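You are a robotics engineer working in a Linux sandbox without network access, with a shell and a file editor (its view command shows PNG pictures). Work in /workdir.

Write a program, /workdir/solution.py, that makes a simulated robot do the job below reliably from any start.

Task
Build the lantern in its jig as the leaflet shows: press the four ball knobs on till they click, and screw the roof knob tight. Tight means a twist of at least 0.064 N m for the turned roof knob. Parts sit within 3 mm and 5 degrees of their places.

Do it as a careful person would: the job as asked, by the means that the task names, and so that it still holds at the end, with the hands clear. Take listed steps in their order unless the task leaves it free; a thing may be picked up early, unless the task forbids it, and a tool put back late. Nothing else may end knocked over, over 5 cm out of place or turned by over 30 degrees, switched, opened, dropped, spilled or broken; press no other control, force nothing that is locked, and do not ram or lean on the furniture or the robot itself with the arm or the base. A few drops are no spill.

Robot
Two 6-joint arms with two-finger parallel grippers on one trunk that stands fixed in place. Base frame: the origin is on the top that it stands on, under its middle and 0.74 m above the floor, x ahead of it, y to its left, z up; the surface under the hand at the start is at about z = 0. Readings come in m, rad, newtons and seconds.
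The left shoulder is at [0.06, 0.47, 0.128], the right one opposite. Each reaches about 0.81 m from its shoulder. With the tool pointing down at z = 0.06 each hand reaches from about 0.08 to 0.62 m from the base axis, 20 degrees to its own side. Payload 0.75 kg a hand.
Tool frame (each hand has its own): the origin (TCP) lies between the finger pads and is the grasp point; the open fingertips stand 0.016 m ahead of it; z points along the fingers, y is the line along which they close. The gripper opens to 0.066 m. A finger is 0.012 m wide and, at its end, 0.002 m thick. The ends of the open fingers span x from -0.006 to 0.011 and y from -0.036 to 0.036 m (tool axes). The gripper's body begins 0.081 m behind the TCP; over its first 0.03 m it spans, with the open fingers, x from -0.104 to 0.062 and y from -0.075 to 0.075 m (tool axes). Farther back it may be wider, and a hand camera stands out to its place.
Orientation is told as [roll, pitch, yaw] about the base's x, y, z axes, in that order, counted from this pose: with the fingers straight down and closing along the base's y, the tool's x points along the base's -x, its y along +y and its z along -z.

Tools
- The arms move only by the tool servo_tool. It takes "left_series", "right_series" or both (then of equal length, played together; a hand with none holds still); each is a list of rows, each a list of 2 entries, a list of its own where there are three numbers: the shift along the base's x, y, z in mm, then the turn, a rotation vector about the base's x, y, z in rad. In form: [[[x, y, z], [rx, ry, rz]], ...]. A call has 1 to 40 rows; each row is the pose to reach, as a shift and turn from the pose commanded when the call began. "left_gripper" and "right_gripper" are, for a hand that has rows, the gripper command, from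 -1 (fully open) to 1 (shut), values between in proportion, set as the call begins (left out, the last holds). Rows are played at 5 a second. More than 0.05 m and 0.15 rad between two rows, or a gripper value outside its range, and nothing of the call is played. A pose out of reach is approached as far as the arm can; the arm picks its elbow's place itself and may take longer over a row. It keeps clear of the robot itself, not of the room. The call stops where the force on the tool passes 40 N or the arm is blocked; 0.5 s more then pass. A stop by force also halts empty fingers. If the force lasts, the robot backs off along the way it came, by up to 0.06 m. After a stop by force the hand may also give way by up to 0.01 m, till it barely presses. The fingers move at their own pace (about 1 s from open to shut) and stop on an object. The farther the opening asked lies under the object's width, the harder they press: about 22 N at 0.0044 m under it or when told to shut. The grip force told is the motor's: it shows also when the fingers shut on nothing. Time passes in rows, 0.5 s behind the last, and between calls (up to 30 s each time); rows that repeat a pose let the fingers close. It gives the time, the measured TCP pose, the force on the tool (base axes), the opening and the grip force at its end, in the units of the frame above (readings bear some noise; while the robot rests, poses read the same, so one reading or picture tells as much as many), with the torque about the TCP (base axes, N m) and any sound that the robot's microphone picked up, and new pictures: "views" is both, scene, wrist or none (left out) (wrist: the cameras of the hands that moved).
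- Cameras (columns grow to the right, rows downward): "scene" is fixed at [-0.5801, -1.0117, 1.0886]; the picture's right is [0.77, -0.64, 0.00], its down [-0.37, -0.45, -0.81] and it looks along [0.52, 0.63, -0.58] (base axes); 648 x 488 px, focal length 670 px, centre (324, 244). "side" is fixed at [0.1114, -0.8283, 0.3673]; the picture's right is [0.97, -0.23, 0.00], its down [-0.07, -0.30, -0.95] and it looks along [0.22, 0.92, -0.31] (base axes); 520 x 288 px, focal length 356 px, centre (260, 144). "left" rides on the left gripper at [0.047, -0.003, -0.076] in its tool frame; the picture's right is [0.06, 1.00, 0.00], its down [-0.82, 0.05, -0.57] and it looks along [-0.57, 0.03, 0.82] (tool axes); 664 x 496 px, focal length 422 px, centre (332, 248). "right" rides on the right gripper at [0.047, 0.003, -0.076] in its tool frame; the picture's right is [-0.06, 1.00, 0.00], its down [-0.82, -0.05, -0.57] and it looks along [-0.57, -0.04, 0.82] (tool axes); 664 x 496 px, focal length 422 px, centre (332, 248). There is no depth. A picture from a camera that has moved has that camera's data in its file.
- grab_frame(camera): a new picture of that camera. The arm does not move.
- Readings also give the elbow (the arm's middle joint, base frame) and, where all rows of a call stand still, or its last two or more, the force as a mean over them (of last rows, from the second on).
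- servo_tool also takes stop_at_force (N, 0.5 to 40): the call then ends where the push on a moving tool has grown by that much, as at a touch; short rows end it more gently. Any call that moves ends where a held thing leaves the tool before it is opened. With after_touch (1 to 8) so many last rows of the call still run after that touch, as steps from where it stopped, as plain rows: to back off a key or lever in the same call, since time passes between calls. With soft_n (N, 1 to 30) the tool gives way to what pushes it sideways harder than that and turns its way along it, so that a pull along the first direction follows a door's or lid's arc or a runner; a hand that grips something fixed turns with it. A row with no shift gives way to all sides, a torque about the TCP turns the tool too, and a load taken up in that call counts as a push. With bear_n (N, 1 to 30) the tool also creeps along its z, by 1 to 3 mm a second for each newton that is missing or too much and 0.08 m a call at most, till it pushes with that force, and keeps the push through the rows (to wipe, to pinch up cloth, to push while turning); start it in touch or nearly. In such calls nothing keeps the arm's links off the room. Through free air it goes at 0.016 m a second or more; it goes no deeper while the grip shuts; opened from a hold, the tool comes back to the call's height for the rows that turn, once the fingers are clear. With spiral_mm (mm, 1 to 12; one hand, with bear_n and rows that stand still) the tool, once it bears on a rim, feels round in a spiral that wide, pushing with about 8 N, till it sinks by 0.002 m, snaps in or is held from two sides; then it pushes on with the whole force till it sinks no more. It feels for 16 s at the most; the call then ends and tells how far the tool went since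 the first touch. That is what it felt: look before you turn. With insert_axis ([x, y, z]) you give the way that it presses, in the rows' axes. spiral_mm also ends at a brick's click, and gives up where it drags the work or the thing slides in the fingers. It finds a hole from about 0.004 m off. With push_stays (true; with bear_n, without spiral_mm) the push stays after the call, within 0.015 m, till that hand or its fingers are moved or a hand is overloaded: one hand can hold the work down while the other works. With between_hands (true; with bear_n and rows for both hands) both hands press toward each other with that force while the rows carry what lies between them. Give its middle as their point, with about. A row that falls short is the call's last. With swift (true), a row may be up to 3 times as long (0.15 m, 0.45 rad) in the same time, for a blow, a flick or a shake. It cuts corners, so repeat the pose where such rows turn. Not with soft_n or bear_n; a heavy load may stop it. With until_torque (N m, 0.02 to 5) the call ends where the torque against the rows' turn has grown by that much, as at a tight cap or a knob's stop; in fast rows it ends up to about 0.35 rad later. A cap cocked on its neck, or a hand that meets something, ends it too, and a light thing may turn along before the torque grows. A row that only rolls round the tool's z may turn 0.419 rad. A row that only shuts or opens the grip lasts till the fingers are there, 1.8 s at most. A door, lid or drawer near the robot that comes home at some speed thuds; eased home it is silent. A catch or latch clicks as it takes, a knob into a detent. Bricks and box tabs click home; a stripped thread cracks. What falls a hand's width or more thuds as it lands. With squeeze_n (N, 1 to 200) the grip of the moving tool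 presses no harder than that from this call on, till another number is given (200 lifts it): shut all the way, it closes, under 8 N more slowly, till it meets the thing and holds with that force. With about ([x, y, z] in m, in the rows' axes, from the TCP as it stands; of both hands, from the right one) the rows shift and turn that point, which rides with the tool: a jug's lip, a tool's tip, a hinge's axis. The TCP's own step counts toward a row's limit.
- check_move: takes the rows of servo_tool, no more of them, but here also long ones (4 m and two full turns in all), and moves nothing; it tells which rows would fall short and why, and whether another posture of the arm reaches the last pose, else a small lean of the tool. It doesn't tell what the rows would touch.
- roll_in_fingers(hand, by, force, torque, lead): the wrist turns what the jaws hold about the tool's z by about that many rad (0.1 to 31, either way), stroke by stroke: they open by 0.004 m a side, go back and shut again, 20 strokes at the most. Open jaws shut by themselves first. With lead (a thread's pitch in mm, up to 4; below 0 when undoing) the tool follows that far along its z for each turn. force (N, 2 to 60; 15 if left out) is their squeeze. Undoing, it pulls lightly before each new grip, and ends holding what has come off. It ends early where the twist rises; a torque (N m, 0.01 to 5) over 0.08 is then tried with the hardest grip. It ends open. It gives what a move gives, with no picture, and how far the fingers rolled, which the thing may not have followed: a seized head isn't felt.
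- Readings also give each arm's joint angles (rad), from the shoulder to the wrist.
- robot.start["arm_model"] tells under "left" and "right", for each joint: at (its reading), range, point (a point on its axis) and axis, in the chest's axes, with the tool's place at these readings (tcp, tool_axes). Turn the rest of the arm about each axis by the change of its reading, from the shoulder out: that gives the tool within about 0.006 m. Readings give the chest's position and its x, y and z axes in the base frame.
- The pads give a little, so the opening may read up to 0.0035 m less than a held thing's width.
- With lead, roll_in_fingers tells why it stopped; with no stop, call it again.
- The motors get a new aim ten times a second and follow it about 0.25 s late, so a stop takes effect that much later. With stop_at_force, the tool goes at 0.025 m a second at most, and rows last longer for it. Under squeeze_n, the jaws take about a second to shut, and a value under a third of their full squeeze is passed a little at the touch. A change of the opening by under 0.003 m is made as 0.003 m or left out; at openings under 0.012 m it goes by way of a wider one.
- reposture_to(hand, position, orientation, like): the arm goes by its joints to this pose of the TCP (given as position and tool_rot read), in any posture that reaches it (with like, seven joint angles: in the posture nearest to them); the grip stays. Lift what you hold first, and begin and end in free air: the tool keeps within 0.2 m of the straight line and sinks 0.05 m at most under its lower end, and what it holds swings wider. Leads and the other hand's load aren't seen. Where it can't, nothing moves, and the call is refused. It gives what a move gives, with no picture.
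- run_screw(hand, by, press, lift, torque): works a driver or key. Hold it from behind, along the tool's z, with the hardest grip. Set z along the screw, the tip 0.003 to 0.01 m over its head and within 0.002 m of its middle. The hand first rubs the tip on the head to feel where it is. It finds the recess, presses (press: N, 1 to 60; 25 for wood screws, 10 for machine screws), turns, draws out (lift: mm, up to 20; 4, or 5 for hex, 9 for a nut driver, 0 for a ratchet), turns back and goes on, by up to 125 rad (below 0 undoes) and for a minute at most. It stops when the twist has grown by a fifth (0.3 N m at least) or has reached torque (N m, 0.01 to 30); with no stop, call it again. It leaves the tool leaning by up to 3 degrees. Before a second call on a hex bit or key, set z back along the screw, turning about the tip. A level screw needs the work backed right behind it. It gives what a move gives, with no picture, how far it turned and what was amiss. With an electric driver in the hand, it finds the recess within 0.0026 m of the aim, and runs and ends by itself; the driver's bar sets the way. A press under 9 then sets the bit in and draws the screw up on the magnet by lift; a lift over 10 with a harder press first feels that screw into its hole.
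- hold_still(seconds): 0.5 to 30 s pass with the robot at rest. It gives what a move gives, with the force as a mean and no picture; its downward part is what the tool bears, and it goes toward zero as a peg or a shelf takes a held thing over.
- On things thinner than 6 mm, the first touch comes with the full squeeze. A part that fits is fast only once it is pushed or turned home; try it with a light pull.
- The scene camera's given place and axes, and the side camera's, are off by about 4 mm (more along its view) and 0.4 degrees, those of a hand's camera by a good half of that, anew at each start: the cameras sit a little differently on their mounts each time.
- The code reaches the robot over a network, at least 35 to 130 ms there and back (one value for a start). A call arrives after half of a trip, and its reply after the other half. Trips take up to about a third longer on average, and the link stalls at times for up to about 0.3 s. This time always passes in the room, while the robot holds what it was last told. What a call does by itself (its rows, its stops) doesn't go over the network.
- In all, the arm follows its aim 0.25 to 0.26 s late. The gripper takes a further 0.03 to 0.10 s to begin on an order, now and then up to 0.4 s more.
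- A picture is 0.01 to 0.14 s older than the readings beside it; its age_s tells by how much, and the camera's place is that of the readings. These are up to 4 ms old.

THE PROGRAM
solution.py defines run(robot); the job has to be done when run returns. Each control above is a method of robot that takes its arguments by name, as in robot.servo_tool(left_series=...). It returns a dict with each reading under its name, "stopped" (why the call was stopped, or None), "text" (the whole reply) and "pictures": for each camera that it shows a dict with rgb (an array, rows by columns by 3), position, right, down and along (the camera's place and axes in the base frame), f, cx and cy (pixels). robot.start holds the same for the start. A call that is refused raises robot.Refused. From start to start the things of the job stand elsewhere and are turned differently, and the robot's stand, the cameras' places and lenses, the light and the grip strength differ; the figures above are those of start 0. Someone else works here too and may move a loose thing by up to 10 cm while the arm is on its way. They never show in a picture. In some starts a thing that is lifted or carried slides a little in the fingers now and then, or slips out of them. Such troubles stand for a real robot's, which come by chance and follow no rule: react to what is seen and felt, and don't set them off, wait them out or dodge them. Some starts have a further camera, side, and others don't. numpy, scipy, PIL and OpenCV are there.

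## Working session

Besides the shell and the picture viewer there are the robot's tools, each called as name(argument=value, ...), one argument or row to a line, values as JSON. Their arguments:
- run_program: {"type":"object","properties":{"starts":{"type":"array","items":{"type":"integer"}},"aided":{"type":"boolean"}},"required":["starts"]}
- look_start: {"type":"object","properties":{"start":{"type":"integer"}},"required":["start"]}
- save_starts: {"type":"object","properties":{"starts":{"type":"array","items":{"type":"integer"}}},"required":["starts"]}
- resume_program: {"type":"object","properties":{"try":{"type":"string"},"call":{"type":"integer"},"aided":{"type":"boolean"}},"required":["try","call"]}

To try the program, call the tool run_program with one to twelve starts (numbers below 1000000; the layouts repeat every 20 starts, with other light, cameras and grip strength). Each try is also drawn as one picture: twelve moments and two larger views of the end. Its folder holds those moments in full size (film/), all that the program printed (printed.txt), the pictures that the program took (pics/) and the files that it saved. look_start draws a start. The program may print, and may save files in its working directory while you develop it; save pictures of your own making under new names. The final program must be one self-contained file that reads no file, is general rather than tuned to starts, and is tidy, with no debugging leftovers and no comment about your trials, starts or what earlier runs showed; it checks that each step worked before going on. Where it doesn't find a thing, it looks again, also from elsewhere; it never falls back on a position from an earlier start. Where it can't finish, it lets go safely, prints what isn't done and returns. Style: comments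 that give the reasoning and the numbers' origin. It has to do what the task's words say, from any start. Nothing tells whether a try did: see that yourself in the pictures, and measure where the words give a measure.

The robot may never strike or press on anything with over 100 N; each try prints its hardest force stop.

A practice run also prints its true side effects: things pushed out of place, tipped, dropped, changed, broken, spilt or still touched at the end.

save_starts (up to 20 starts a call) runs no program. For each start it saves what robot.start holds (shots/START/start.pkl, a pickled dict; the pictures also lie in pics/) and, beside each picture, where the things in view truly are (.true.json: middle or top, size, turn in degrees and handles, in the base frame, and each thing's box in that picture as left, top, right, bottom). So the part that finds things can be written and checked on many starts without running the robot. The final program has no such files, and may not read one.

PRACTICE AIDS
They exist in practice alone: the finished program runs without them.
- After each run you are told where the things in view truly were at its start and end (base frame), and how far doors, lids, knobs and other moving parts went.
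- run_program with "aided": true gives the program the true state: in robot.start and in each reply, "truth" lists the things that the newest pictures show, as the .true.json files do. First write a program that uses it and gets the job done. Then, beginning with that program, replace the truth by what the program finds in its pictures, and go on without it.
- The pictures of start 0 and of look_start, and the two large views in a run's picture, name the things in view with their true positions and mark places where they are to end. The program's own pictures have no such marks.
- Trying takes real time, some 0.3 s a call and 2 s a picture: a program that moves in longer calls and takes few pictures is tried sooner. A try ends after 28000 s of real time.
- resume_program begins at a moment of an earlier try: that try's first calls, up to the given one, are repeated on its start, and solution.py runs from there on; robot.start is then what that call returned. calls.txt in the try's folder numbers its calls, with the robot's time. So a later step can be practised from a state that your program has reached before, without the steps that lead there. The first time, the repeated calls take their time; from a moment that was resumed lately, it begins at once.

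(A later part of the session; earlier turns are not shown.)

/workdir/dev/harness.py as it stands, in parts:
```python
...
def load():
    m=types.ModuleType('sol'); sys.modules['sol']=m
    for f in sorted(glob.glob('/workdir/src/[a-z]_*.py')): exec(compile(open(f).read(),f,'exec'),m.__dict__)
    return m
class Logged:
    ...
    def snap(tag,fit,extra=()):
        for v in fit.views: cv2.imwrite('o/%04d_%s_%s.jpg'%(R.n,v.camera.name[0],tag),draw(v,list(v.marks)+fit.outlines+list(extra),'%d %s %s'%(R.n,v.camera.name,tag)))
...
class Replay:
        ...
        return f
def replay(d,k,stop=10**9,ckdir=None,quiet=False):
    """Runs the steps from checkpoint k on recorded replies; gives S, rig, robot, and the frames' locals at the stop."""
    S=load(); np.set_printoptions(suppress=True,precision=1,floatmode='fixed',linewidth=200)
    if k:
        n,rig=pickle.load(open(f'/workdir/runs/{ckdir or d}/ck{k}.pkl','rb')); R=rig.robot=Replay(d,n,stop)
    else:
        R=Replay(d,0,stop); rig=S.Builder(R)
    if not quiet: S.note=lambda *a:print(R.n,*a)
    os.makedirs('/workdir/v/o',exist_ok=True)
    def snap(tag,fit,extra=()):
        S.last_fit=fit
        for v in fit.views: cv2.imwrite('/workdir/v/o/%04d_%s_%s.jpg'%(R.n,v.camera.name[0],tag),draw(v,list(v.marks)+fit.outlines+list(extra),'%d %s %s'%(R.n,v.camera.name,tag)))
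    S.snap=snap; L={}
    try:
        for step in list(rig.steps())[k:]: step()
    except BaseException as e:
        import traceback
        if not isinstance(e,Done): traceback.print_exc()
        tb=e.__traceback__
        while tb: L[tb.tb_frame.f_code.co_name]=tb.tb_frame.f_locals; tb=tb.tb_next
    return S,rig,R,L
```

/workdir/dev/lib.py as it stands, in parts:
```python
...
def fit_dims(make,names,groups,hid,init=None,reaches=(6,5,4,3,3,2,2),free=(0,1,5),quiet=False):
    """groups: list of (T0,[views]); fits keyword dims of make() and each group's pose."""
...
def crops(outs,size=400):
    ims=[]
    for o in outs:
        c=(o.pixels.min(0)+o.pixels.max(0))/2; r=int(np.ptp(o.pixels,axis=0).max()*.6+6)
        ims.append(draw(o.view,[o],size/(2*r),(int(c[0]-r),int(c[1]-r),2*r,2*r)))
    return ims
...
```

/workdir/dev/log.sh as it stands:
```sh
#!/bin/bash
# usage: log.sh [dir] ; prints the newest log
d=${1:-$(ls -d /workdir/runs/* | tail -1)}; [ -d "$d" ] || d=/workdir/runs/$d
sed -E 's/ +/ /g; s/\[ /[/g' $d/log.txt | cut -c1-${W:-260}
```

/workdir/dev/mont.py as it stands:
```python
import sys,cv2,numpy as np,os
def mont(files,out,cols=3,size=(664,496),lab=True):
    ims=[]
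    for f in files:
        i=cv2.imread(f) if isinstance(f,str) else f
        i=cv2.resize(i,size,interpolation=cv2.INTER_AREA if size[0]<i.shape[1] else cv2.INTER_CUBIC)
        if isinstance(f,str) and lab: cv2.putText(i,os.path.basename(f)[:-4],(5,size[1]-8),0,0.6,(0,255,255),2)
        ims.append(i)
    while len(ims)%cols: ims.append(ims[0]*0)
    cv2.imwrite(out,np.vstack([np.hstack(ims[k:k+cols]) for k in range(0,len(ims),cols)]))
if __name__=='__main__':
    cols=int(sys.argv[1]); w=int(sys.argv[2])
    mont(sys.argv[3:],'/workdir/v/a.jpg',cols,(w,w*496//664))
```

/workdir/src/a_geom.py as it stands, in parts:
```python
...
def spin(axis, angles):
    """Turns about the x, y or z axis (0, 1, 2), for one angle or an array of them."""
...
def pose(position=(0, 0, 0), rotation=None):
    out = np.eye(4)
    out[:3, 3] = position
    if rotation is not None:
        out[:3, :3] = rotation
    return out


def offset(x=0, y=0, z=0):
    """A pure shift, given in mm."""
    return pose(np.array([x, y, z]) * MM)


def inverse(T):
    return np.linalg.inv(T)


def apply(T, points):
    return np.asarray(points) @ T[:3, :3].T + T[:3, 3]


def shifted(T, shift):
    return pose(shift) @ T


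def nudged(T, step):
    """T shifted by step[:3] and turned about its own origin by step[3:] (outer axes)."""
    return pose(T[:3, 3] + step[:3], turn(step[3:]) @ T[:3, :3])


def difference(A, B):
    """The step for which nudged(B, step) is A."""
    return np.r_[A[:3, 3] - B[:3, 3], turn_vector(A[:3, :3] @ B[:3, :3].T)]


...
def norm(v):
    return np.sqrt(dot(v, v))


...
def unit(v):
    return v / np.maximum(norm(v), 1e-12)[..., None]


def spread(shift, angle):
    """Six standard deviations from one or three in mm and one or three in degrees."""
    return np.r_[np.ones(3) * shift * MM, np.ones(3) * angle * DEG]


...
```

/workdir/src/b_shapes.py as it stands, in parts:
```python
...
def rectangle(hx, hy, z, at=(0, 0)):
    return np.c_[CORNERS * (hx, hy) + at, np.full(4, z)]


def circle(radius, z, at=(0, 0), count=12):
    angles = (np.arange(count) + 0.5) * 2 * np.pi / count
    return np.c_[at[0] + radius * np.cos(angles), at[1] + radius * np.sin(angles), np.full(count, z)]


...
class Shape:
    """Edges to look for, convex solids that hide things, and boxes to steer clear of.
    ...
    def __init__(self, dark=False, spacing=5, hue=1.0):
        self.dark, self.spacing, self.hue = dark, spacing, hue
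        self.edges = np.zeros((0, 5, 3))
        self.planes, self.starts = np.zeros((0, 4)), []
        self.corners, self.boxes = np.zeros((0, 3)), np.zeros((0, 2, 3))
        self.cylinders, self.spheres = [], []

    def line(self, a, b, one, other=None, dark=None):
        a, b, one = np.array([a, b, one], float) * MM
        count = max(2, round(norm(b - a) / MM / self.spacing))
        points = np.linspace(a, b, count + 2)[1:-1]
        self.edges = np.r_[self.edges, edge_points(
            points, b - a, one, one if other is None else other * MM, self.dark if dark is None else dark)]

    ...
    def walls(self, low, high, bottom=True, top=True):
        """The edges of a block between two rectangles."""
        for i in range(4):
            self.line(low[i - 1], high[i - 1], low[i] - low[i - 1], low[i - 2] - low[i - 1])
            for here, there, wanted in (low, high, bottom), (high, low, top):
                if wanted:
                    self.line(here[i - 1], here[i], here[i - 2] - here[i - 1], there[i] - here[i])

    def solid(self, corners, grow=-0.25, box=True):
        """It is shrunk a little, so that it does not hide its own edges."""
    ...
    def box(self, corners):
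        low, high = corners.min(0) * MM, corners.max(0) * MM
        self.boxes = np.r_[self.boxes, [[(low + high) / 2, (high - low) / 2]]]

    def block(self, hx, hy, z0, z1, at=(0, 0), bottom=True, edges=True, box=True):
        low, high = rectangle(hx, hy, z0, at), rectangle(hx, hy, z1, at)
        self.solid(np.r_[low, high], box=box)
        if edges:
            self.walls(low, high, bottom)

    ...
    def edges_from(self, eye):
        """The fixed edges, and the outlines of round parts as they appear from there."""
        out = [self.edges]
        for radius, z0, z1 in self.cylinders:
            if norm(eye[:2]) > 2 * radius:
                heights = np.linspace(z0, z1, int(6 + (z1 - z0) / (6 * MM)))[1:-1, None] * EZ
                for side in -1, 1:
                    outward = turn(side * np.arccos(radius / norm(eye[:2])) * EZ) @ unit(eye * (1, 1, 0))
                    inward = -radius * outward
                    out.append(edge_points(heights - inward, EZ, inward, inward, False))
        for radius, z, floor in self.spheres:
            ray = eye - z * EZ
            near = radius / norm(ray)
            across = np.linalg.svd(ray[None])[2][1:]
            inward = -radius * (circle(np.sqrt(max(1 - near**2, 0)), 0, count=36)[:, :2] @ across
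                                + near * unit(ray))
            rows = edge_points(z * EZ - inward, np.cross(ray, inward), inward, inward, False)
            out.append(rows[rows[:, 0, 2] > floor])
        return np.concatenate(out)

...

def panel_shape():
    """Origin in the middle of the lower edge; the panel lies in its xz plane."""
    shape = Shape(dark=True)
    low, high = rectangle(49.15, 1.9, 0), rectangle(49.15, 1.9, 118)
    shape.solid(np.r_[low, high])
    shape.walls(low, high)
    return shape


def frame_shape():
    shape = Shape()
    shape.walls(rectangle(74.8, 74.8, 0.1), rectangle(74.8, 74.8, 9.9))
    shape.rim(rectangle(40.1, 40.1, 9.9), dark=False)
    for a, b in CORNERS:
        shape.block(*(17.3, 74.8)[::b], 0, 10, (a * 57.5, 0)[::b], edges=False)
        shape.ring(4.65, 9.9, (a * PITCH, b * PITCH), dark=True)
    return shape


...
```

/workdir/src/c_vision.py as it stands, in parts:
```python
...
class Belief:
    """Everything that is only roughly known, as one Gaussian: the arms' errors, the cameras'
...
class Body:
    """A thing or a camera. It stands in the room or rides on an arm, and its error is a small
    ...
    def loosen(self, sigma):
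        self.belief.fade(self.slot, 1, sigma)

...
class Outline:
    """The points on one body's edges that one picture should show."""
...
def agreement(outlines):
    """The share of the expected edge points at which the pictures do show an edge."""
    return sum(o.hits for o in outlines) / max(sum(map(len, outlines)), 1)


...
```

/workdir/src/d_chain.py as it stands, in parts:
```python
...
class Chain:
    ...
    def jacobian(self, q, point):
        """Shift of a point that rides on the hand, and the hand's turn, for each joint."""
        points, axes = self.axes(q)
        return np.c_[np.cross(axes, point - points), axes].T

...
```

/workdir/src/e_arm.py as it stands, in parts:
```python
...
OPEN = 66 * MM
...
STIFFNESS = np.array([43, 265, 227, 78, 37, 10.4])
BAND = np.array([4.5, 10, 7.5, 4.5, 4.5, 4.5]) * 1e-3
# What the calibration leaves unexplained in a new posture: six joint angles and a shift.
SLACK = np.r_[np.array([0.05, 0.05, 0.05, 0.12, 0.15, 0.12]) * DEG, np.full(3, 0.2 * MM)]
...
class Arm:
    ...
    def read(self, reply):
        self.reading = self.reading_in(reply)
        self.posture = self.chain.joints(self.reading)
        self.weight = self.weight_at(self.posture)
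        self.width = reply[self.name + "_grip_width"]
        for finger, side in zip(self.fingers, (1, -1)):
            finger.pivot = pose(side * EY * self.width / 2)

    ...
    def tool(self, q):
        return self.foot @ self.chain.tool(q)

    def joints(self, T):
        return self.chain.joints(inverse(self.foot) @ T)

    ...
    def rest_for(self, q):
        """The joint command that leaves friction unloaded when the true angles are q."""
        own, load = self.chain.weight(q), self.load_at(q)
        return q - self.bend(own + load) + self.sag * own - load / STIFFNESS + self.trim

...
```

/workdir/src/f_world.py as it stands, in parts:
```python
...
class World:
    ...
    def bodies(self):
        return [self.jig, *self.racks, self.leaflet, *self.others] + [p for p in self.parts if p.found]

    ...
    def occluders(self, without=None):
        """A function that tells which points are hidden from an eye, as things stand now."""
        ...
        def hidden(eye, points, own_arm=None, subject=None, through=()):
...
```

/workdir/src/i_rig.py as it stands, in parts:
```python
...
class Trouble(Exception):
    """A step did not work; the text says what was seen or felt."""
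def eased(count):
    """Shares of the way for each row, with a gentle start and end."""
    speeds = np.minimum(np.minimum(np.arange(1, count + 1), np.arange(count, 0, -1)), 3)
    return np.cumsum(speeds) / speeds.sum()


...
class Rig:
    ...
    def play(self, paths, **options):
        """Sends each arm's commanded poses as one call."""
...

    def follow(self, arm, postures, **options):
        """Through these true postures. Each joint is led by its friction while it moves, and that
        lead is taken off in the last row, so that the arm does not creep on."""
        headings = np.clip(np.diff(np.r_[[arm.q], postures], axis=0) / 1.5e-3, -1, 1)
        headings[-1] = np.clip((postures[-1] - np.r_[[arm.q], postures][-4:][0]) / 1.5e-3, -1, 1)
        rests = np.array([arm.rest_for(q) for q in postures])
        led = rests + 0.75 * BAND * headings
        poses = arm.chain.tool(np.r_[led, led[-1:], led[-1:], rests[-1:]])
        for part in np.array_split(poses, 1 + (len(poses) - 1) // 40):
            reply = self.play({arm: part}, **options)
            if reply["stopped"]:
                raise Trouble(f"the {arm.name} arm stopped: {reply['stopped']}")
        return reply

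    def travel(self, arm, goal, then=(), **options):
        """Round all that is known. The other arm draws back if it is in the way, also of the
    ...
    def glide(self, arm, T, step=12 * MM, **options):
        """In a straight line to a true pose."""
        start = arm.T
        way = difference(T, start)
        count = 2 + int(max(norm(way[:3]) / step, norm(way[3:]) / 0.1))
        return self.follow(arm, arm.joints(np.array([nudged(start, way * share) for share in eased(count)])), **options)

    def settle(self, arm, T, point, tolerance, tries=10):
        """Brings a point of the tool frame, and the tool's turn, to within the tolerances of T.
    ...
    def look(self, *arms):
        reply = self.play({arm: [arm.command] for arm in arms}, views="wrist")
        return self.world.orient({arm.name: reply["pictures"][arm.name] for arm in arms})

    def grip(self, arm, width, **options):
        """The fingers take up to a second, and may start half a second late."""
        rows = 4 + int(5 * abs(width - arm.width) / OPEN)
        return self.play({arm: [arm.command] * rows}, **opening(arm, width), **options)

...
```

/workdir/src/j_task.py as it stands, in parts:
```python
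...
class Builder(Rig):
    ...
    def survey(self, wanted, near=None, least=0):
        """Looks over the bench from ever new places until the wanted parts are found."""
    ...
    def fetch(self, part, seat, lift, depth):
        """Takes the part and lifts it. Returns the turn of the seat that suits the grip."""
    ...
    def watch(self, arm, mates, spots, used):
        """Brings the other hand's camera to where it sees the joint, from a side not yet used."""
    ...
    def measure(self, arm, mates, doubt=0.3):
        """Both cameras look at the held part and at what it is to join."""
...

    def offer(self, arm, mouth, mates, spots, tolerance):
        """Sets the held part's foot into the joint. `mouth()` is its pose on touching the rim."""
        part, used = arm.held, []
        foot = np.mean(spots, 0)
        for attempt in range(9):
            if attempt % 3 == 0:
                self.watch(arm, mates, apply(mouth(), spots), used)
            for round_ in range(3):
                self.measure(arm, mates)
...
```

```bash
cd /workdir && python3 - <<'E'
p='src/i_rig.py'; s=open(p).read()
s=s.replace('''    def follow(self, arm, postures, **options):
        """Through these true postures. Each joint is led by its friction while it moves, and that
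        lead is taken off in the last row, so that the arm does not creep on."""''','''    def follow(self, arm, postures, torques=0.0, **options):
        """Through these true postures. Each joint is led by its friction while it moves, and that
        lead is taken off in the last row, so that the arm does not creep on."""''')
s=s.replace('''        rests = np.array([arm.rest_for(q) for q in postures])
        led = rests + 0.75 * BAND * headings
        poses = arm.chain.tool(np.r_[led, led[-1:], led[-1:], rests[-1:]])''','''        rests = np.array([arm.rest_for(q) for q in postures]) + torques / STIFFNESS
        led = rests + LEAD * headings
        poses = arm.chain.tool(np.r_[led, led[-1:], rests[-1:]])''')
open(p,'w').write(s)
p='src/e_arm.py'; s=open(p).read()
s=s.replace('''# What the calibration leaves''','''LEAD = BAND * (0.7, 1.05, 0.8, 0.65, 0.7, 0.75)
# What the calibration leaves''')
open(p,'w').write(s)
p='src/j_task.py'; s=open(p).read()
a=s.index('    def offer(self')
s=s[:a]+'''    def offer(self, arm, joint, mouth):
        """Sets the held part's foot into the joint. `mouth()` is its pose on touching the rim."""
        part, used = arm.held, []
        foot = joint.spots.mean(0)

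        def height():
            return apply(part.T, foot)[2] - apply(mouth(), foot)[2]

        for attempt in range(12):
            if attempt % 3 == 0:
                self.watch(arm, joint.mates, apply(mouth(), joint.spots), used)
            for _ in range(4):
                self.measure(arm, joint.mates)
                # The last millimetres are the shoulder's alone: it is about level with the joint, so
                # the foot goes nearly straight down, and friction holds the other joints where they are.
                point = apply(part.local, foot)
                q = arm.joints(mouth() @ inverse(part.local))
                down = np.eye(6)[1] / -arm.chain.jacobian(q, apply(mouth(), foot))[2, 1]
                hover = arm.tool(q - 3.5 * MM * down)
                if norm(apply(hover, point) - apply(arm.T, point)) < 7 * MM:
                    break
                self.settle(arm, shifted(hover, max(0, height() - 3.5 * MM) * EZ), point, spread((1.2, 1.2, 4), 0.8), 4)
                self.glide(arm, offset(z=1) @ hover, 6 * MM)
            self.settle(arm, hover, point, joint.tolerance, 14)
            start, above = arm.q, height()
            for push in 4, 6.5, 9:
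                self.lean(arm, start + (above + push * MM) * down)
                note('  peck', push, (apply(part.T, foot) - apply(mouth(), foot)) / MM, (arm.q - start) * 1e3)  #dev
                if height() < -2.5 * MM:
                    return
                if push * MM + height() > 5 * MM:
                    break
            self.follow(arm, np.linspace(arm.q, start - 1 * MM * down, 3)[1:])
            self.shake(joint.mates)
        raise Trouble(f"the {part.name} does not go in")

    def shake(self, bodies):
        """What has been touched may have moved within its play."""
        for body in bodies:
            if body is not self.world.jig:
                body.loosen(spread((0.3, 0.3, 0.1), (0.3, 0.3, 0.7)))

    def lean(self, arm, q):
        """Aims the shoulder alone at q, from wherever it is aimed now."""
        aim = arm.chain.joints(arm.command)
        aim[1] = arm.rest_for(q)[1] + LEAD[1]
        self.play({arm: [arm.chain.tool(aim)]})

    def bear(self, arm, T, point, force, step=5 * MM):
        """Goes straight to T, and then presses down with this force through a point of the tool frame."""
        start = arm.T
        way = difference(T, start)
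        shares = eased(1 + int(norm(way[:3]) / step))
        forces = np.r_[0 * shares, force * eased(1 + int(force / 3))]
        postures = arm.joints(np.array([nudged(start, way * share) for share in shares] + [T] * (len(forces) - len(shares))))
        return self.follow(arm, postures, -np.outer(forces, arm.chain.jacobian(postures[-1], apply(T, point))[2]))

    def let_go(self, arm, T):
        part = arm.held
        self.play({arm: [arm.chain.tool(arm.rest_for(arm.q))]})
        self.grip(arm, min(OPEN, (GRIPS[part.name][0] + 10) * MM))
        arm.held = None
        part.put(T, spread(0.7, 0.8))
        self.glide(arm, arm.T @ offset(z=-50))

    def set_in(self, part, joint):
        arm, turned = self.fetch(part, joint.seat(), joint.lift, joint.depth + joint.over)

        def seat():
            return joint.seat() @ turned

        def mouth():
            return offset(z=joint.depth) @ seat()

        self.travel(arm, arm.joints(offset(z=joint.over) @ mouth() @ inverse(part.local)),
                    [arm.joints(seat() @ inverse(part.local))])
        self.offer(arm, joint, mouth)
        point = apply(part.local, joint.spots.mean(0))
        for force in joint.forces:
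            reply = self.bear(arm, seat() @ inverse(part.local), point, force)
            note('  lowered', force, difference(part.T, seat()) / spread(1, 1), reply[arm.name + '_wrist_force'])  #dev
            if "click" in reply["text"]:
                break
        self.let_go(arm, seat())
        self.shake(joint.mates)
        fit = self.look(*self.world.arms)
        outlines = fit.add([(view, part) for view in fit.views], 0.5)
        note('  PLACED', part.name, '%.2f' % agreement(outlines), difference(part.T, seat()) / spread(1, 1))  #dev
        snap('placed', fit, outlines)  #dev
        part.firm = part.built = True

    def steps(self):
        world, jig = self.world, self.world.jig
        out = [self.find_station, lambda: self.survey(world.parts, least=4)]
        return out + [functools.partial(self.set_in, *job) for job in assembly(world)]


Joint = collections.namedtuple("Joint", "seat mates spots depth over lift tolerance forces")


def assembly(world):
    jig, frame, roof = world.jig, world.frame, world.roof
    corners = dict(zip(world.posts[::-1], CORNERS[[3, 2, 0, 1]]))
    posts = list(corners)

    def dowel(post):
        return apply(post.T, (POST_LENGTH + 15) * MM * EZ)

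    def between(one, other):
        grooves = []
        for post, facing in (one, other), (other, one):
            mouths = apply(post.T, circle(8.5, POST_LENGTH, count=4) @ spin(2, np.pi / 4)[:3, :3] * MM)
            grooves.append(mouths[norm(mouths - dowel(facing)).argmin()])
        along = grooves[1] - grooves[0]
        return pose(np.mean(grooves, 0) - POST_LENGTH * MM * EZ) @ spin(2, np.arctan2(along[1], along[0]))

    def on_dowels():
        tops = apply(inverse(jig.T), [dowel(post) for post in posts])
        twist = np.mean([a * y - b * x for (a, b), (x, y, _) in zip(corners.values(), tops)]) / (2 * PITCH * MM)
        return jig.T @ offset(*tops.mean(0)[:2] / MM, BASE_TOP + POST_LENGTH) @ spin(2, twist)

    fine = (0.45, 0.45, 1.7)
    yield world.candle, Joint(lambda: jig.T @ offset(z=19), [jig], circle(24, 0, count=4) * MM, 7, 15, 30, spread(fine, (1, 1, 5)), [1])
    for post, corner in corners.items():
        yield post, Joint(lambda corner=corner: jig.T @ offset(*corner * PITCH, BASE_TOP), [jig], np.array([(0, 0, -14)]) * MM, 14, 15, 30, spread(fine, 0.8), [2])
    for panel, (i, j) in zip(world.panels[::-1], ((0, 1), (0, 2), (1, 3), (2, 3))):
        pair = posts[i], posts[j]
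        yield panel, Joint(functools.partial(between, *pair), list(pair), np.array([(-48, 0, 0), (48, 0, 0)]) * MM, 120, 30, 35, spread(fine, (0.8, 0.8, 0.35)), [2])
    yield frame, Joint(on_dowels, posts, rectangle(PITCH, PITCH, 0) * MM, 20, 15, 30, spread(fine, (0.8, 0.8, 0.35)), [2])
    for ball, post in zip(world.balls, posts):
        yield ball, Joint(lambda post=post: pose(dowel(post) - 5 * MM * EZ), [post], np.zeros((1, 3)), 10, 15, 30, spread(fine, (1.5, 1.5, 5)), [4, 8, 12, 16, 20, 24, 28])
    yield roof, Joint(lambda: frame.T @ offset(z=2), [frame], rectangle(39, 39, 0) * MM, 8, 25, 30, spread(fine, (1, 1, 0.5)), [2])
'''
open(p,'w').write(s)
E
echo "7 12 010_start0" > dev/cfg
```

```text
(no output)
```

resume_program(
  try="010_start0",
  call=207,
  aided=true,
)

```text
start 0: the program ran to its end; ended at 635 s after 132 calls; force stops 0; side effects: none; picture: runs/014_start0/film.png
truly, at the start (base frame, m): corner post middle [0.247, 0.165, 0.083], turned -90.0 degrees; cross panel middle [0.247, 0.285, 0.064], turned -90.0 degrees; corner post middle [0.309, 0.165, 0.083], turned -90.0 degrees; cross panel middle [0.309, 0.285, 0.064], turned -90.0 degrees; corner post middle [0.371, 0.165, 0.083], turned -90.0 degrees; cross panel middle [0.371, 0.285, 0.064], turned -90.0 degrees; corner post middle [0.433, 0.165, 0.083], turned -90.0 degrees; cross panel middle [0.433, 0.285, 0.064], turned -90.0 degrees; pillar candle middle [0.486, 0.073, 0.033], turned -160.0 degrees; square top frame middle [0.3, -0.19, 0.017], turned -90.0 degrees; tin roof middle [0.496, -0.2, 0.035], turned 89.0 degrees; ball knob middle [0.409, -0.301, 0.01], turned -145.0 degrees; ball knob middle [0.365, -0.325, 0.01], turned 97.0 degrees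; ball knob middle [0.503, -0.108, 0.01], turned -66.0 degrees; ball knob middle [0.276, -0.361, 0.01], turned -119.0 degrees; turned roof knob middle [0.496, 0.222, 0.022], turned 144.0 degrees
truly, at the end (base frame, m): corner post middle [0.265, 0.068, 0.089], turned -91.0 degrees; cross panel middle [0.247, 0.285, 0.064], turned -90.0 degrees; corner post middle [0.378, 0.065, 0.089], turned -91.0 degrees; cross panel middle [0.309, 0.285, 0.064], turned -90.0 degrees; corner post middle [0.263, -0.045, 0.089], turned -91.0 degrees; cross panel middle [0.477, -0.037, 0.004], turned -133.0 degrees; corner post middle [0.375, -0.047, 0.089], turned -91.0 degrees; cross panel middle [0.319, -0.046, 0.085], turned -1.0 degrees; pillar candle middle [0.321, 0.01, 0.052], turned 159.0 degrees; square top frame middle [0.3, -0.19, 0.017], turned -90.0 degrees; tin roof middle [0.496, -0.2, 0.035], turned 89.0 degrees; ball knob middle [0.409, -0.301, 0.01], turned -145.0 degrees; ball knob middle [0.365, -0.325, 0.01], turned 97.0 degrees; ball knob middle [0.507, -0.111, 0.01], turned -68.0 degrees; ball knob middle [0.276, -0.361, 0.01], turned -119.0 degrees; turned roof knob middle [0.496, 0.222, 0.022], turned 144.0 degrees
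```

```bash
cd /workdir; ls runs | tail -1; dev/log.sh | grep -v locate
```

```text
014_start0
207/390 FETCH panel left lean 60 cost 3.1 [0.0 0.0 112.5]
214/403 settle 2 [0.4 0.4 0.5 -0.4 -0.1 0.1]
219/409 settle 3 [-0.1 0.1 -0.2 0.3 -0.3 0.4]
220/411 gripped 3.0 21.6N [0.3 -0.1 0.3 -0.3 0.3 -0.4]
228/439 measure [(34, 0.57), (11, 0.76)] [(970, 0.85), (0, 0.0)] moved [1.5 1.7 2.6 0.6 -0.3 0.0] hand [-0.2 -0.1 -0.3 -0.4 -0.0 0.7] sd [0.2 0.5 0.1] w 3.0
229/441 settle 1 [-0.2 -0.5 -1.5 -0.1 0.2 -0.4]
231/444 measure [(48, 0.67), (10, 0.83)] [(841, 0.84), (0, 0.0)] moved [-0.1 -0.4 0.1 -0.1 0.1 -0.2] hand [-0.1 -0.2 -0.4 -0.3 0.1 0.8] sd [0.2 0.5 0.1] w 3.0
235/449 settle 4 [0.1 0.3 -0.3 -0.3 -0.0 0.3]
236/449 peck 4 [0.1 -0.7 1.0] [0.2 6.4 -2.0 0.3 0.3 -1.2]
237/450 peck 6.5 [0.4 -1.0 -1.3] [0.8 6.1 5.8 0.3 -5.4 -5.5]
239/452 measure [(45, 0.75), (11, 0.78)] [(894, 0.86), (0, 0.0)] moved [-0.1 -0.0 2.5 -0.0 -0.0 -0.1] hand [0.0 -0.3 -0.5 -0.2 0.1 0.8] sd [0.3 0.7 0.1] w 3.0
241/456 settle 2 [-0.3 0.1 0.0 0.0 -0.0 -0.2]
242/456 peck 4 [0.3 0.7 0.3] [0.2 1.4 7.7 0.5 -1.1 -5.4]
243/457 peck 6.5 [0.4 0.6 -1.1] [0.8 3.9 7.3 -0.6 -1.9 -4.4]
245/459 measure [(48, 0.67), (11, 0.76)] [(848, 0.85), (0, 0.0)] moved [-0.1 0.1 0.2 -0.0 -0.0 -0.0] hand [0.2 -0.3 -0.6 -0.2 0.1 0.8] sd [0.3 0.7 0.1] w 3.0
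256/472 settle 11 [-0.3 0.3 -1.3 -0.0 0.1 -0.1]
257/473 peck 4 [-0.2 0.3 -3.0] [-0.8 3.4 18.9 0.9 -6.4 -11.9]
258/479 lowered 2 [-0.3 -0.0 0.3 0.1 -0.1 -0.4] [-0.6, 6.1, 1.4]
262/485 PLACED panel 0.99 [0.2 0.9 -0.6 1.1 -0.2 -0.0]
262/485 CHECKPOINT 8 cpu 3
262/485 FETCH panel left lean -35 cost 1.0 [0.0 0.0 112.5]
267/497 settle 0 [-0.5 1.1 0.4 0.0 -0.3 0.0]
271/502 settle 2 [0.2 -0.4 -0.4 -0.1 0.0 0.2]
272/504 gripped 3.0 22.1N [-0.4 0.1 0.6 0.2 -0.0 -0.1]
277/514 measure [(64, 0.49), (31, 0.58)] [(721, 0.85), (513, 0.84)] moved [-0.3 0.5 -0.7 0.1 0.1 0.3] hand [-1.1 -0.0 0.6 0.0 -0.2 -0.3] sd [0.3 0.4 0.2] w 3.0
280/518 settle 3 [-0.5 0.3 -0.5 -0.0 -0.2 -0.1]
282/521 measure [(57, 0.57), (31, 0.63)] [(704, 0.85), (516, 0.84)] moved [-0.7 1.6 0.8 1.0 0.3 -0.2] hand [-0.5 0.0 0.4 -0.3 -1.2 -0.4] sd [0.3 0.5 0.1] w 3.0
287/528 settle 5 [-0.1 0.1 0.4 0.2 0.1 -0.3]
288/529 peck 4 [-0.2 1.0 0.7] [-0.8 4.8 -3.0 4.3 5.1 -3.1]
289/530 peck 6.5 [0.2 1.3 -0.8] [-0.7 7.0 -2.5 6.1 4.7 -4.3]
291/532 measure [(58, 0.48), (62, 0.75)] [(716, 0.85), (511, 0.85)] moved [-0.2 0.8 -0.5 0.3 0.2 0.0] hand [-1.0 -0.0 0.7 -0.4 -1.5 -0.4] sd [0.2 0.5 0.2] w 3.0
299/542 settle 8 [-0.1 0.1 -1.4 -0.1 0.2 0.2]
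300/543 peck 4 [1.3 -1.4 -2.0] [0.0 12.5 1.7 -1.0 -6.9 0.8]
301/544 peck 6.5 [2.5 -3.4 -2.4] [-1.1 11.7 6.8 -1.5 -19.2 0.4]
302/545 peck 9 [1.3 -3.1 -3.0] [-0.5 13.6 5.1 -4.5 -13.9 2.6]
303/551 lowered 2 [29.7 11.2 26.1 -2.2 -2.1 3.2] [2.5, 12.8, 18.5]
306/555 TEXT ['heard: thud']
307/556 PLACED panel 0.50 [-0.6 1.0 -0.1 0.0 0.0 0.4]
307/556 CHECKPOINT 9 cpu 5
307/556 FETCH panel left lean 25 cost 0.6 [0.0 0.0 112.5]
339/635 Traceback (most recent call last):
 File "solution.py", line 10, in run
 step(); S.checkpoint(rig,k+1)
 ~~~~^^
 File "/workdir/src/j_task.py", line 219, in set_in
 arm, turned = self.fetch(part, joint.seat(), joint.lift, joint.depth + joint.over)
 ~~~~~~~~~~^^^^^^^^^^^^^^^^^^^^^^^^^^^^^^^^^^^^^^^^^^^^^^^^^^^^^^^^^^
 File "/workdir/src/j_task.py", line 72, in fetch
 raise Trouble(f"the {part.name} is nowhere to be seen")
sol.Trouble: the panel is nowhere to be seen
```

```bash
cd /workdir && python3 dev/mont.py 2 664 runs/014_start0/o/0245_* runs/014_start0/o/0291_*
```

```text
(no output)
```

View /workdir/v/a.jpg

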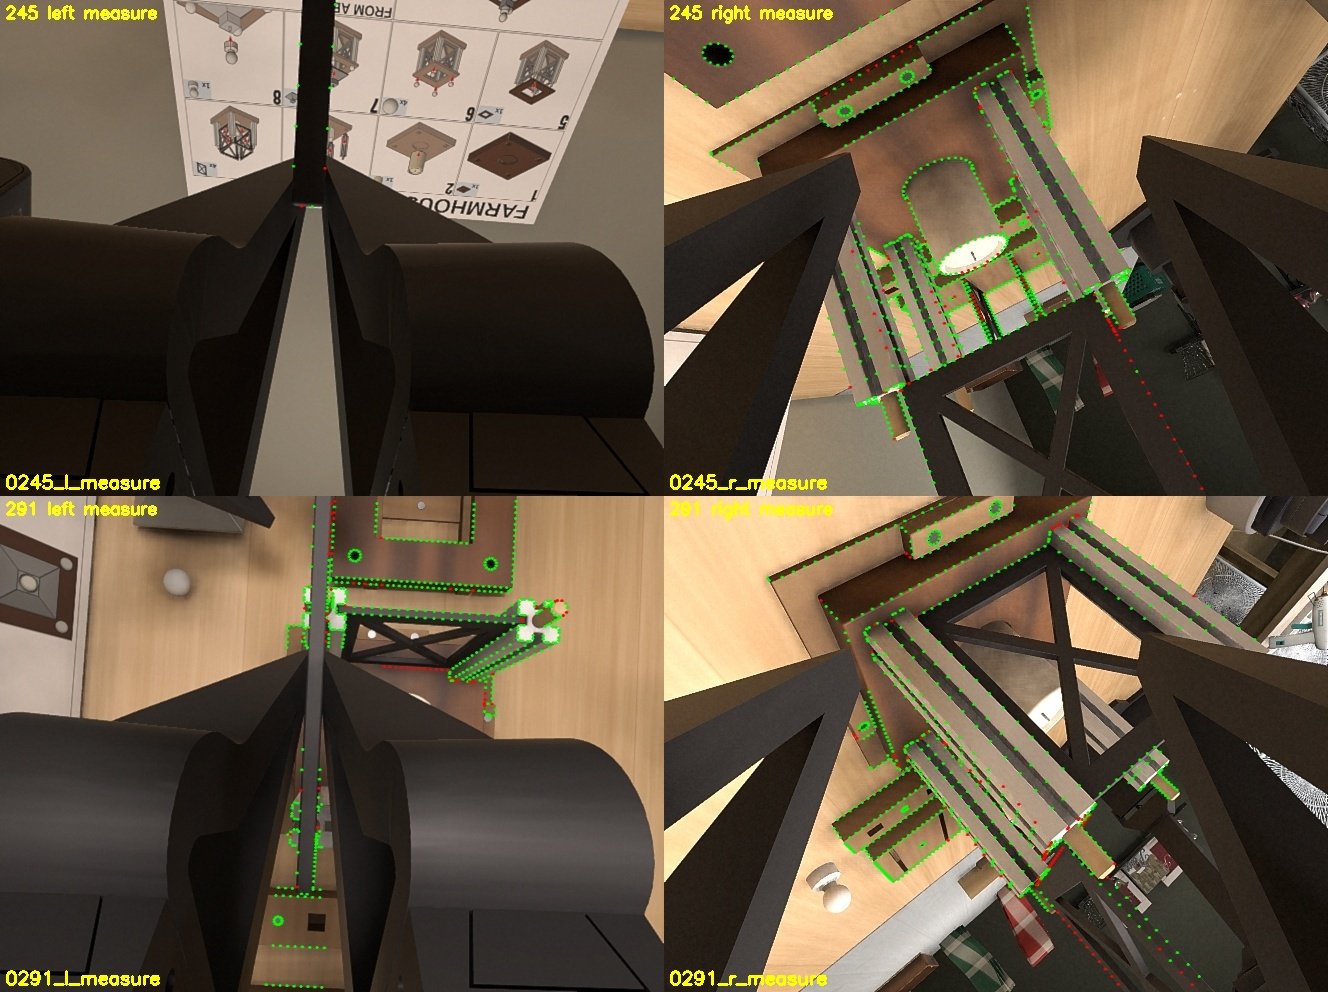

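```bash
cd /workdir && export OMP_NUM_THREADS=1 OPENBLAS_NUM_THREADS=1 && python3 - <<'E'
p='src/b_shapes.py'; s=open(p).read()
a=s.index('def panel_shape'); b=s.index('def frame_shape')
s=s[:a]+'''def panel_shape(half=49.15, high=118.0, stile=11.0, rail=11.0, brace=3.0, slant=50.0, thick=1.9):
    """A frame with two crossed braces. Origin in the middle of the lower edge; it lies in its xz plane."""
    shape = Shape(dark=True, spacing=4)
    low, top = rectangle(half, thick, 0), rectangle(half, thick, high)
    shape.box(np.r_[low, top])
    shape.walls(low, top)
    shape.spacing = 7
    middle, inner, slope = high / 2 * EZ, np.array([half - stile, 0, high / 2 - rail]), np.tan(slant * DEG)
    rise = brace * np.hypot(1, slope)
    for a, b in CORNERS:
        mirror = np.array([a, 1, b])
        # Half of a side window and half of a top window, each as its sides and the way into the bar.
        side, upper = inner[0] * EX + (inner[0] * slope - rise) * EZ, (inner[2] - rise) / slope * EX + inner[2] * EZ
        across = 2 * brace * unit(EZ - slope * EX)
        for start, end, inward in ((rise / slope * EX, side, across), (inner[0] * EX, side, stile * EX),
                                   (rise * EZ, upper, -across), (inner[2] * EZ, upper, rail * EZ)):
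            for face in thick * EY, -thick * EY:
                shape.line(middle + start * mirror + face, middle + end * mirror + face, inward * mirror, -2 * face)
    for a in -1, 1:
        shape.block(stile / 2, thick, 0, high, (a * (half - stile / 2), 0), edges=False, box=False)
        shape.block(half, thick, *(high / 2 + a * np.array([inner[2], high / 2])), edges=False, box=False)
        shape.solid([middle + (i * inner[0], j * thick, a * i * inner[0] * slope + k * rise)
                     for i, j, k in itertools.product((-1, 1), repeat=3)], box=False)
    return shape


'''+s[b:]
open(p,'w').write(s)
E
python3 - <<'E'
import sys; sys.path[:0]=['dev']
import harness
G=[];H={}
for stop in 228,231,245:
    S,rig,R,L=harness.replay('014_start0',7,stop,ckdir='010_start0',quiet=True)
    f=S.last_fit; p=rig.world.panels[3]; G.append((p.T,[f.views[0]])); H[id(f.views[0])]=(lambda e,pt,a,s,f=f,p=p:f.hidden(e,pt,a,s,through=[p]))
for stop in 277,291:
    S,rig,R,L=harness.replay('014_start0',7,stop,ckdir='010_start0',quiet=True)
    f=S.last_fit; p=rig.world.panels[3]; G.append((p.T,[f.views[0]])); H[id(f.views[0])]=(lambda e,pt,a,s,f=f,p=p:f.hidden(e,pt,a,s,through=[p]))
from lib import *
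o=fit_dims(panel_shape,['stile','rail','brace','slant'],G,lambda v:H[id(v)],free=(0,1,2,4),reaches=(8,6,5,4,3,3,2,2))
cv2.imwrite('v/a.jpg',np.hstack(crops([o[0],o[-1]],600)))
E
```

```text
Traceback (most recent call last):
  File "<stdin>", line 11, in <module>
  File "/workdir/dev/lib.py", line 33, in fit_dims
    o.predict(); o.scan(reach); o.choose(); outs.append(o)
    ~~~~~~~~~^^
  File "/workdir/src/c_vision.py", line 181, in predict
    self.motion = self.body.motion() - self.view.camera.motion()
                  ~~~~~~~~~~~~~~~~~~~^~~~~~~~~~~~~~~~~~~~~~~~~~~
ValueError: operands could not be broadcast together with shapes (6,264) (6,234) 
```

View /workdir/v/a.jpg

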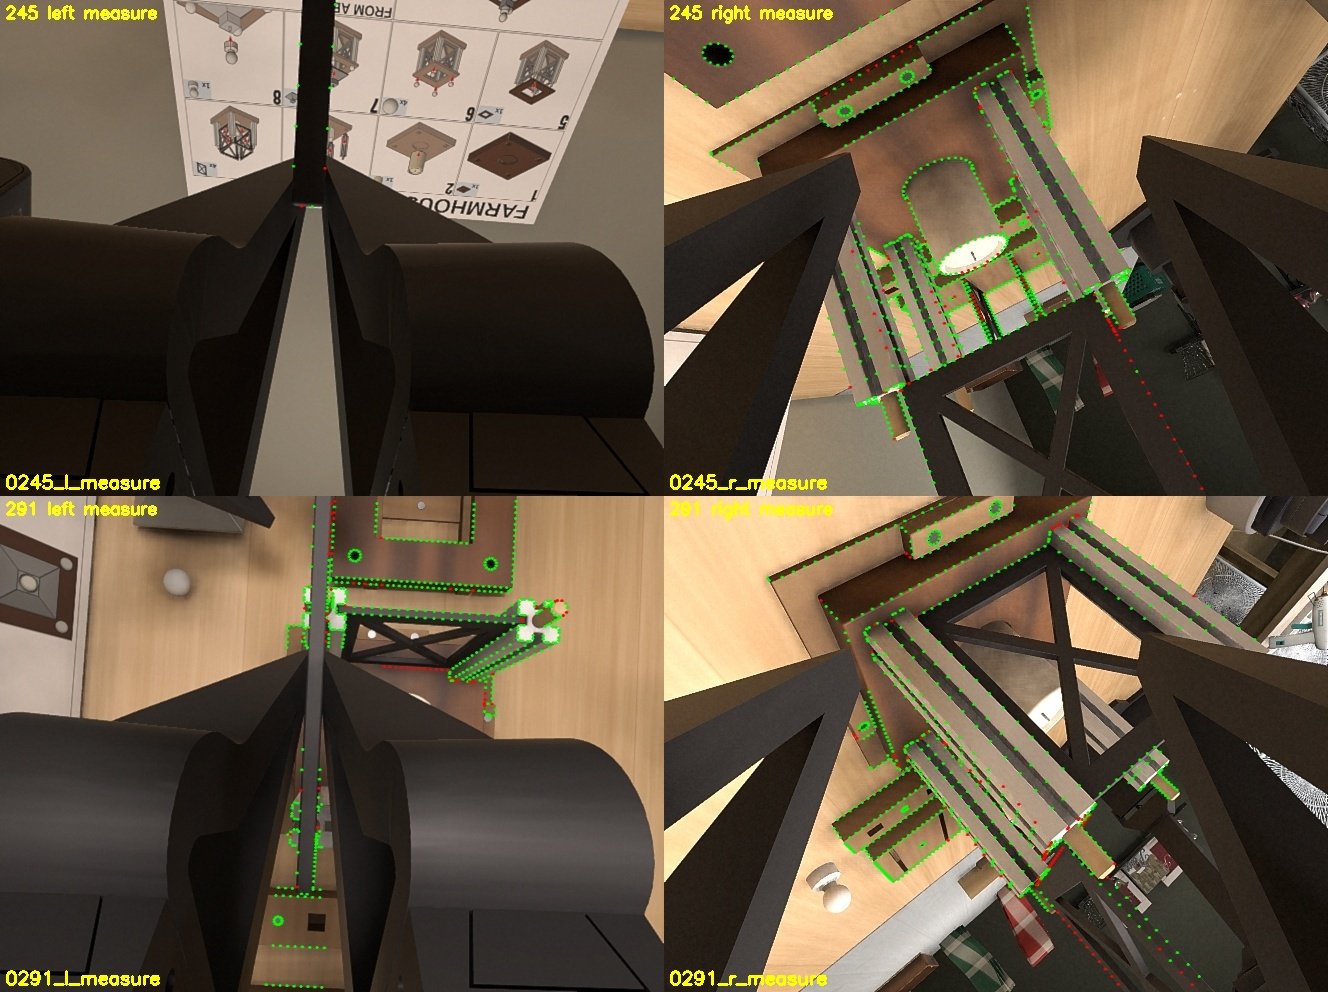

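```bash
cd /workdir && export OMP_NUM_THREADS=1 OPENBLAS_NUM_THREADS=1 && python3 - <<'E'
p='dev/harness.py'; s=open(p).read()
s=s.replace("ckdir=None,quiet=False):","ckdir=None,quiet=False,keep=None):")
s=s.replace("        S.last_fit=fit\n","        S.last_fit=fit\n        if keep is not None: keep.append((R.n,tag,*pickle.loads(pickle.dumps((rig.world,fit.views)))))\n")
open(p,'w').write(s)
E
cat >> dev/lib.py <<'E'
def groups_of(keep,pick,least=60,maxd=0.36):
    """pick(world) -> bodies. Gives groups and hid for fit_dims."""
    G=[];H={}; sc=Belief()
    for n,tag,W,views in keep:
        hidden=W.occluders()
        for p in pick(W):
            vs=[]
            for v in views:
                if norm(p.middle-v.T[:3,3])<maxd and len(Outline(v,p,hidden))>least:
                    c=copy.copy(v); c.camera=Body(sc,'c',None,v.T,spread(0,0)); vs.append(c)
                    H[id(c)]=lambda e,pt,a,s,hidden=hidden,p=p,arm=v.camera.arm:hidden(e,pt,arm,s,through=[p])
            if vs: G.append((p.T,vs))
    return G,lambda v:H[id(v)]
E
python3 - <<'E'
import sys; sys.path[:0]=['dev']
import harness
from lib import *
K=[]; harness.replay('014_start0',7,292,ckdir='010_start0',quiet=True,keep=K)
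harness.replay('009_start0',1,19,quiet=True,keep=K)
G,hid=groups_of(K,lambda W:W.panels,40); print(len(G))
o=fit_dims(panel_shape,['stile','rail','brace','slant','half','high','thick'],G,hid,free=(0,1,2,3,4),reaches=(8,6,5,4,3,3,2,2),quiet=True)
o.sort(key=lambda o:-len(o))
cv2.imwrite('v/a.jpg',np.hstack(crops([o[0],o[3],o[7]],440)))
E
```

```text
15
panel_shape {'stile': '12.62(0.04)', 'rail': '11.34(0.04)', 'brace': '3.24(0.03)', 'slant': '52.55(0.09)', 'half': '49.46(0.06)', 'high': '118.83(0.19)', 'thick': '1.89(0.01)'} agree 0.69 
```

View /workdir/v/a.jpg

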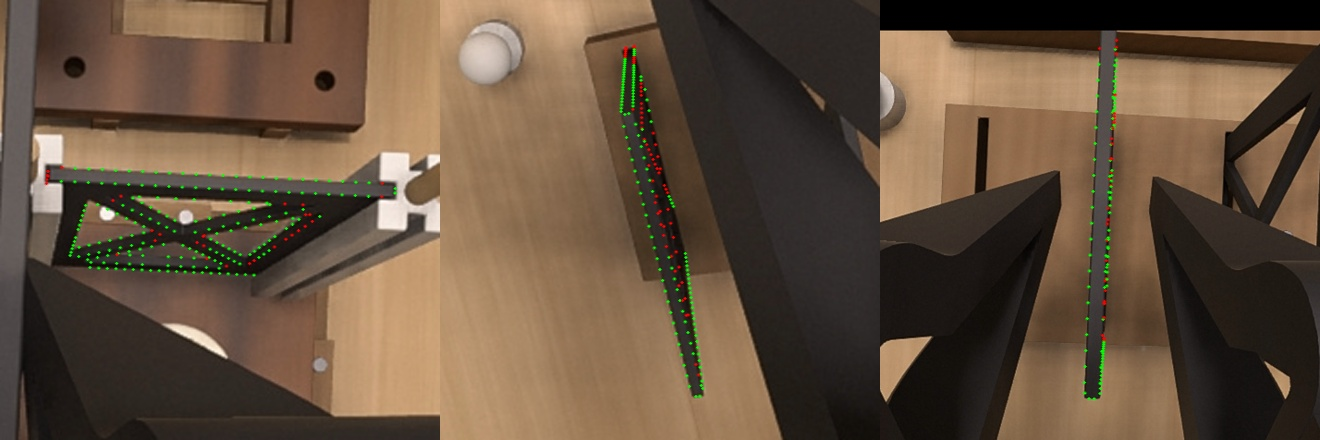

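```bash
cd /workdir && export OMP_NUM_THREADS=1 OPENBLAS_NUM_THREADS=1 && python3 - <<'E'
p='src/b_shapes.py'; s=open(p).read()
s=s.replace("        self.edges = np.zeros((0, 5, 3))\n","        self.edges = self.windows = np.zeros((0, 5, 3))\n")
s=s.replace("        out = [self.edges]\n","        out = [self.edges]\n        if abs(eye[1]) > 0.3 * norm(eye - self.centre):     # at a grazing angle no light comes through\n            out.append(getattr(self, 'windows', self.edges[:0]))\n")
s=s.replace("    shape.walls(low, top)\n    shape.spacing = 7\n","")
s=s.replace("Shape(dark=True, spacing=4)\n    low, top","Shape(dark=True, spacing=6)\n    low, top")
s=s.replace("    for a in -1, 1:\n        shape.block(stile / 2","    shape.windows, shape.edges, shape.spacing = shape.edges, shape.windows, 4\n    shape.walls(low, top)\n    for a in -1, 1:\n        shape.block(stile / 2")
s=s.replace("stile=11.0, rail=11.0, brace=3.0, slant=50.0","stile=12.5, rail=11.0, brace=3.2, slant=52.5")
open(p,'w').write(s)
E
python3 - <<'E'
import sys; sys.path[:0]=['dev']
import harness
from lib import *
K=[]; harness.replay('014_start0',7,292,ckdir='010_start0',quiet=True,keep=K)
harness.replay('009_start0',1,19,quiet=True,keep=K)
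harness.replay('010_start0',3,66,ckdir='009_start0',quiet=True,keep=K)
G,hid=groups_of(K,lambda W:W.panels,50,.45); print(len(G))
o=fit_dims(panel_shape,['stile','rail','brace','slant','half','high','thick'],G,hid,free=(0,1,3,4),reaches=(4,3,3,2,2),quiet=True)
o=fit_dims(panel_shape,['stile','rail','brace','slant'],G,hid,free=(0,1,2,3,4),reaches=(4,3,3,2,2),quiet=True)
print([(len(x),round(agreement([x]),2).item()) for x in o])
for t in json.load(open('shots/0/pics/000_scene.true.json'))['things'][:3]: print(t)
E
```

```text
11
panel_shape {'stile': '12.06(0.25)', 'rail': '11.35(0.08)', 'brace': '3.24(0.11)', 'slant': '52.87(0.21)', 'half': '48.82(0.06)', 'high': '118.27(0.09)', 'thick': '1.91(0.01)'} agree 0.77 
panel_shape {'stile': '12.20(0.24)', 'rail': '11.42(0.08)', 'brace': '3.25(0.10)', 'slant': '52.58(0.18)'} agree 0.76 
[(122, 0.71), (68, 0.89), (79, 0.47), (83, 0.95), (71, 0.57), (90, 0.7), (83, 0.94), (72, 0.41), (91, 0.71), (72, 0.93), (115, 0.84), (79, 0.74), (130, 0.88)]
{'name': 'corner post', 'centre': [0.247, 0.165, 0.083], 'size': [0.022, 0.022, 0.154], 'yaw': -90.0, 'tilt': 0, 'foot_top_z': [0.006, 0.16], 'box': [273, 213, 286, 261]}
{'name': 'cross panel', 'centre': [0.247, 0.285, 0.064], 'size': [0.099, 0.004, 0.118], 'yaw': -90.0, 'tilt': 0, 'foot_top_z': [0.005, 0.123], 'box': [241, 199, 265, 246]}
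{'name': 'corner post', 'centre': [0.309, 0.165, 0.083], 'size': [0.022, 0.022, 0.154], 'yaw': -90.0, 'tilt': 0, 'foot_top_z': [0.006, 0.16], 'box': [292, 205, 304, 252]}
```

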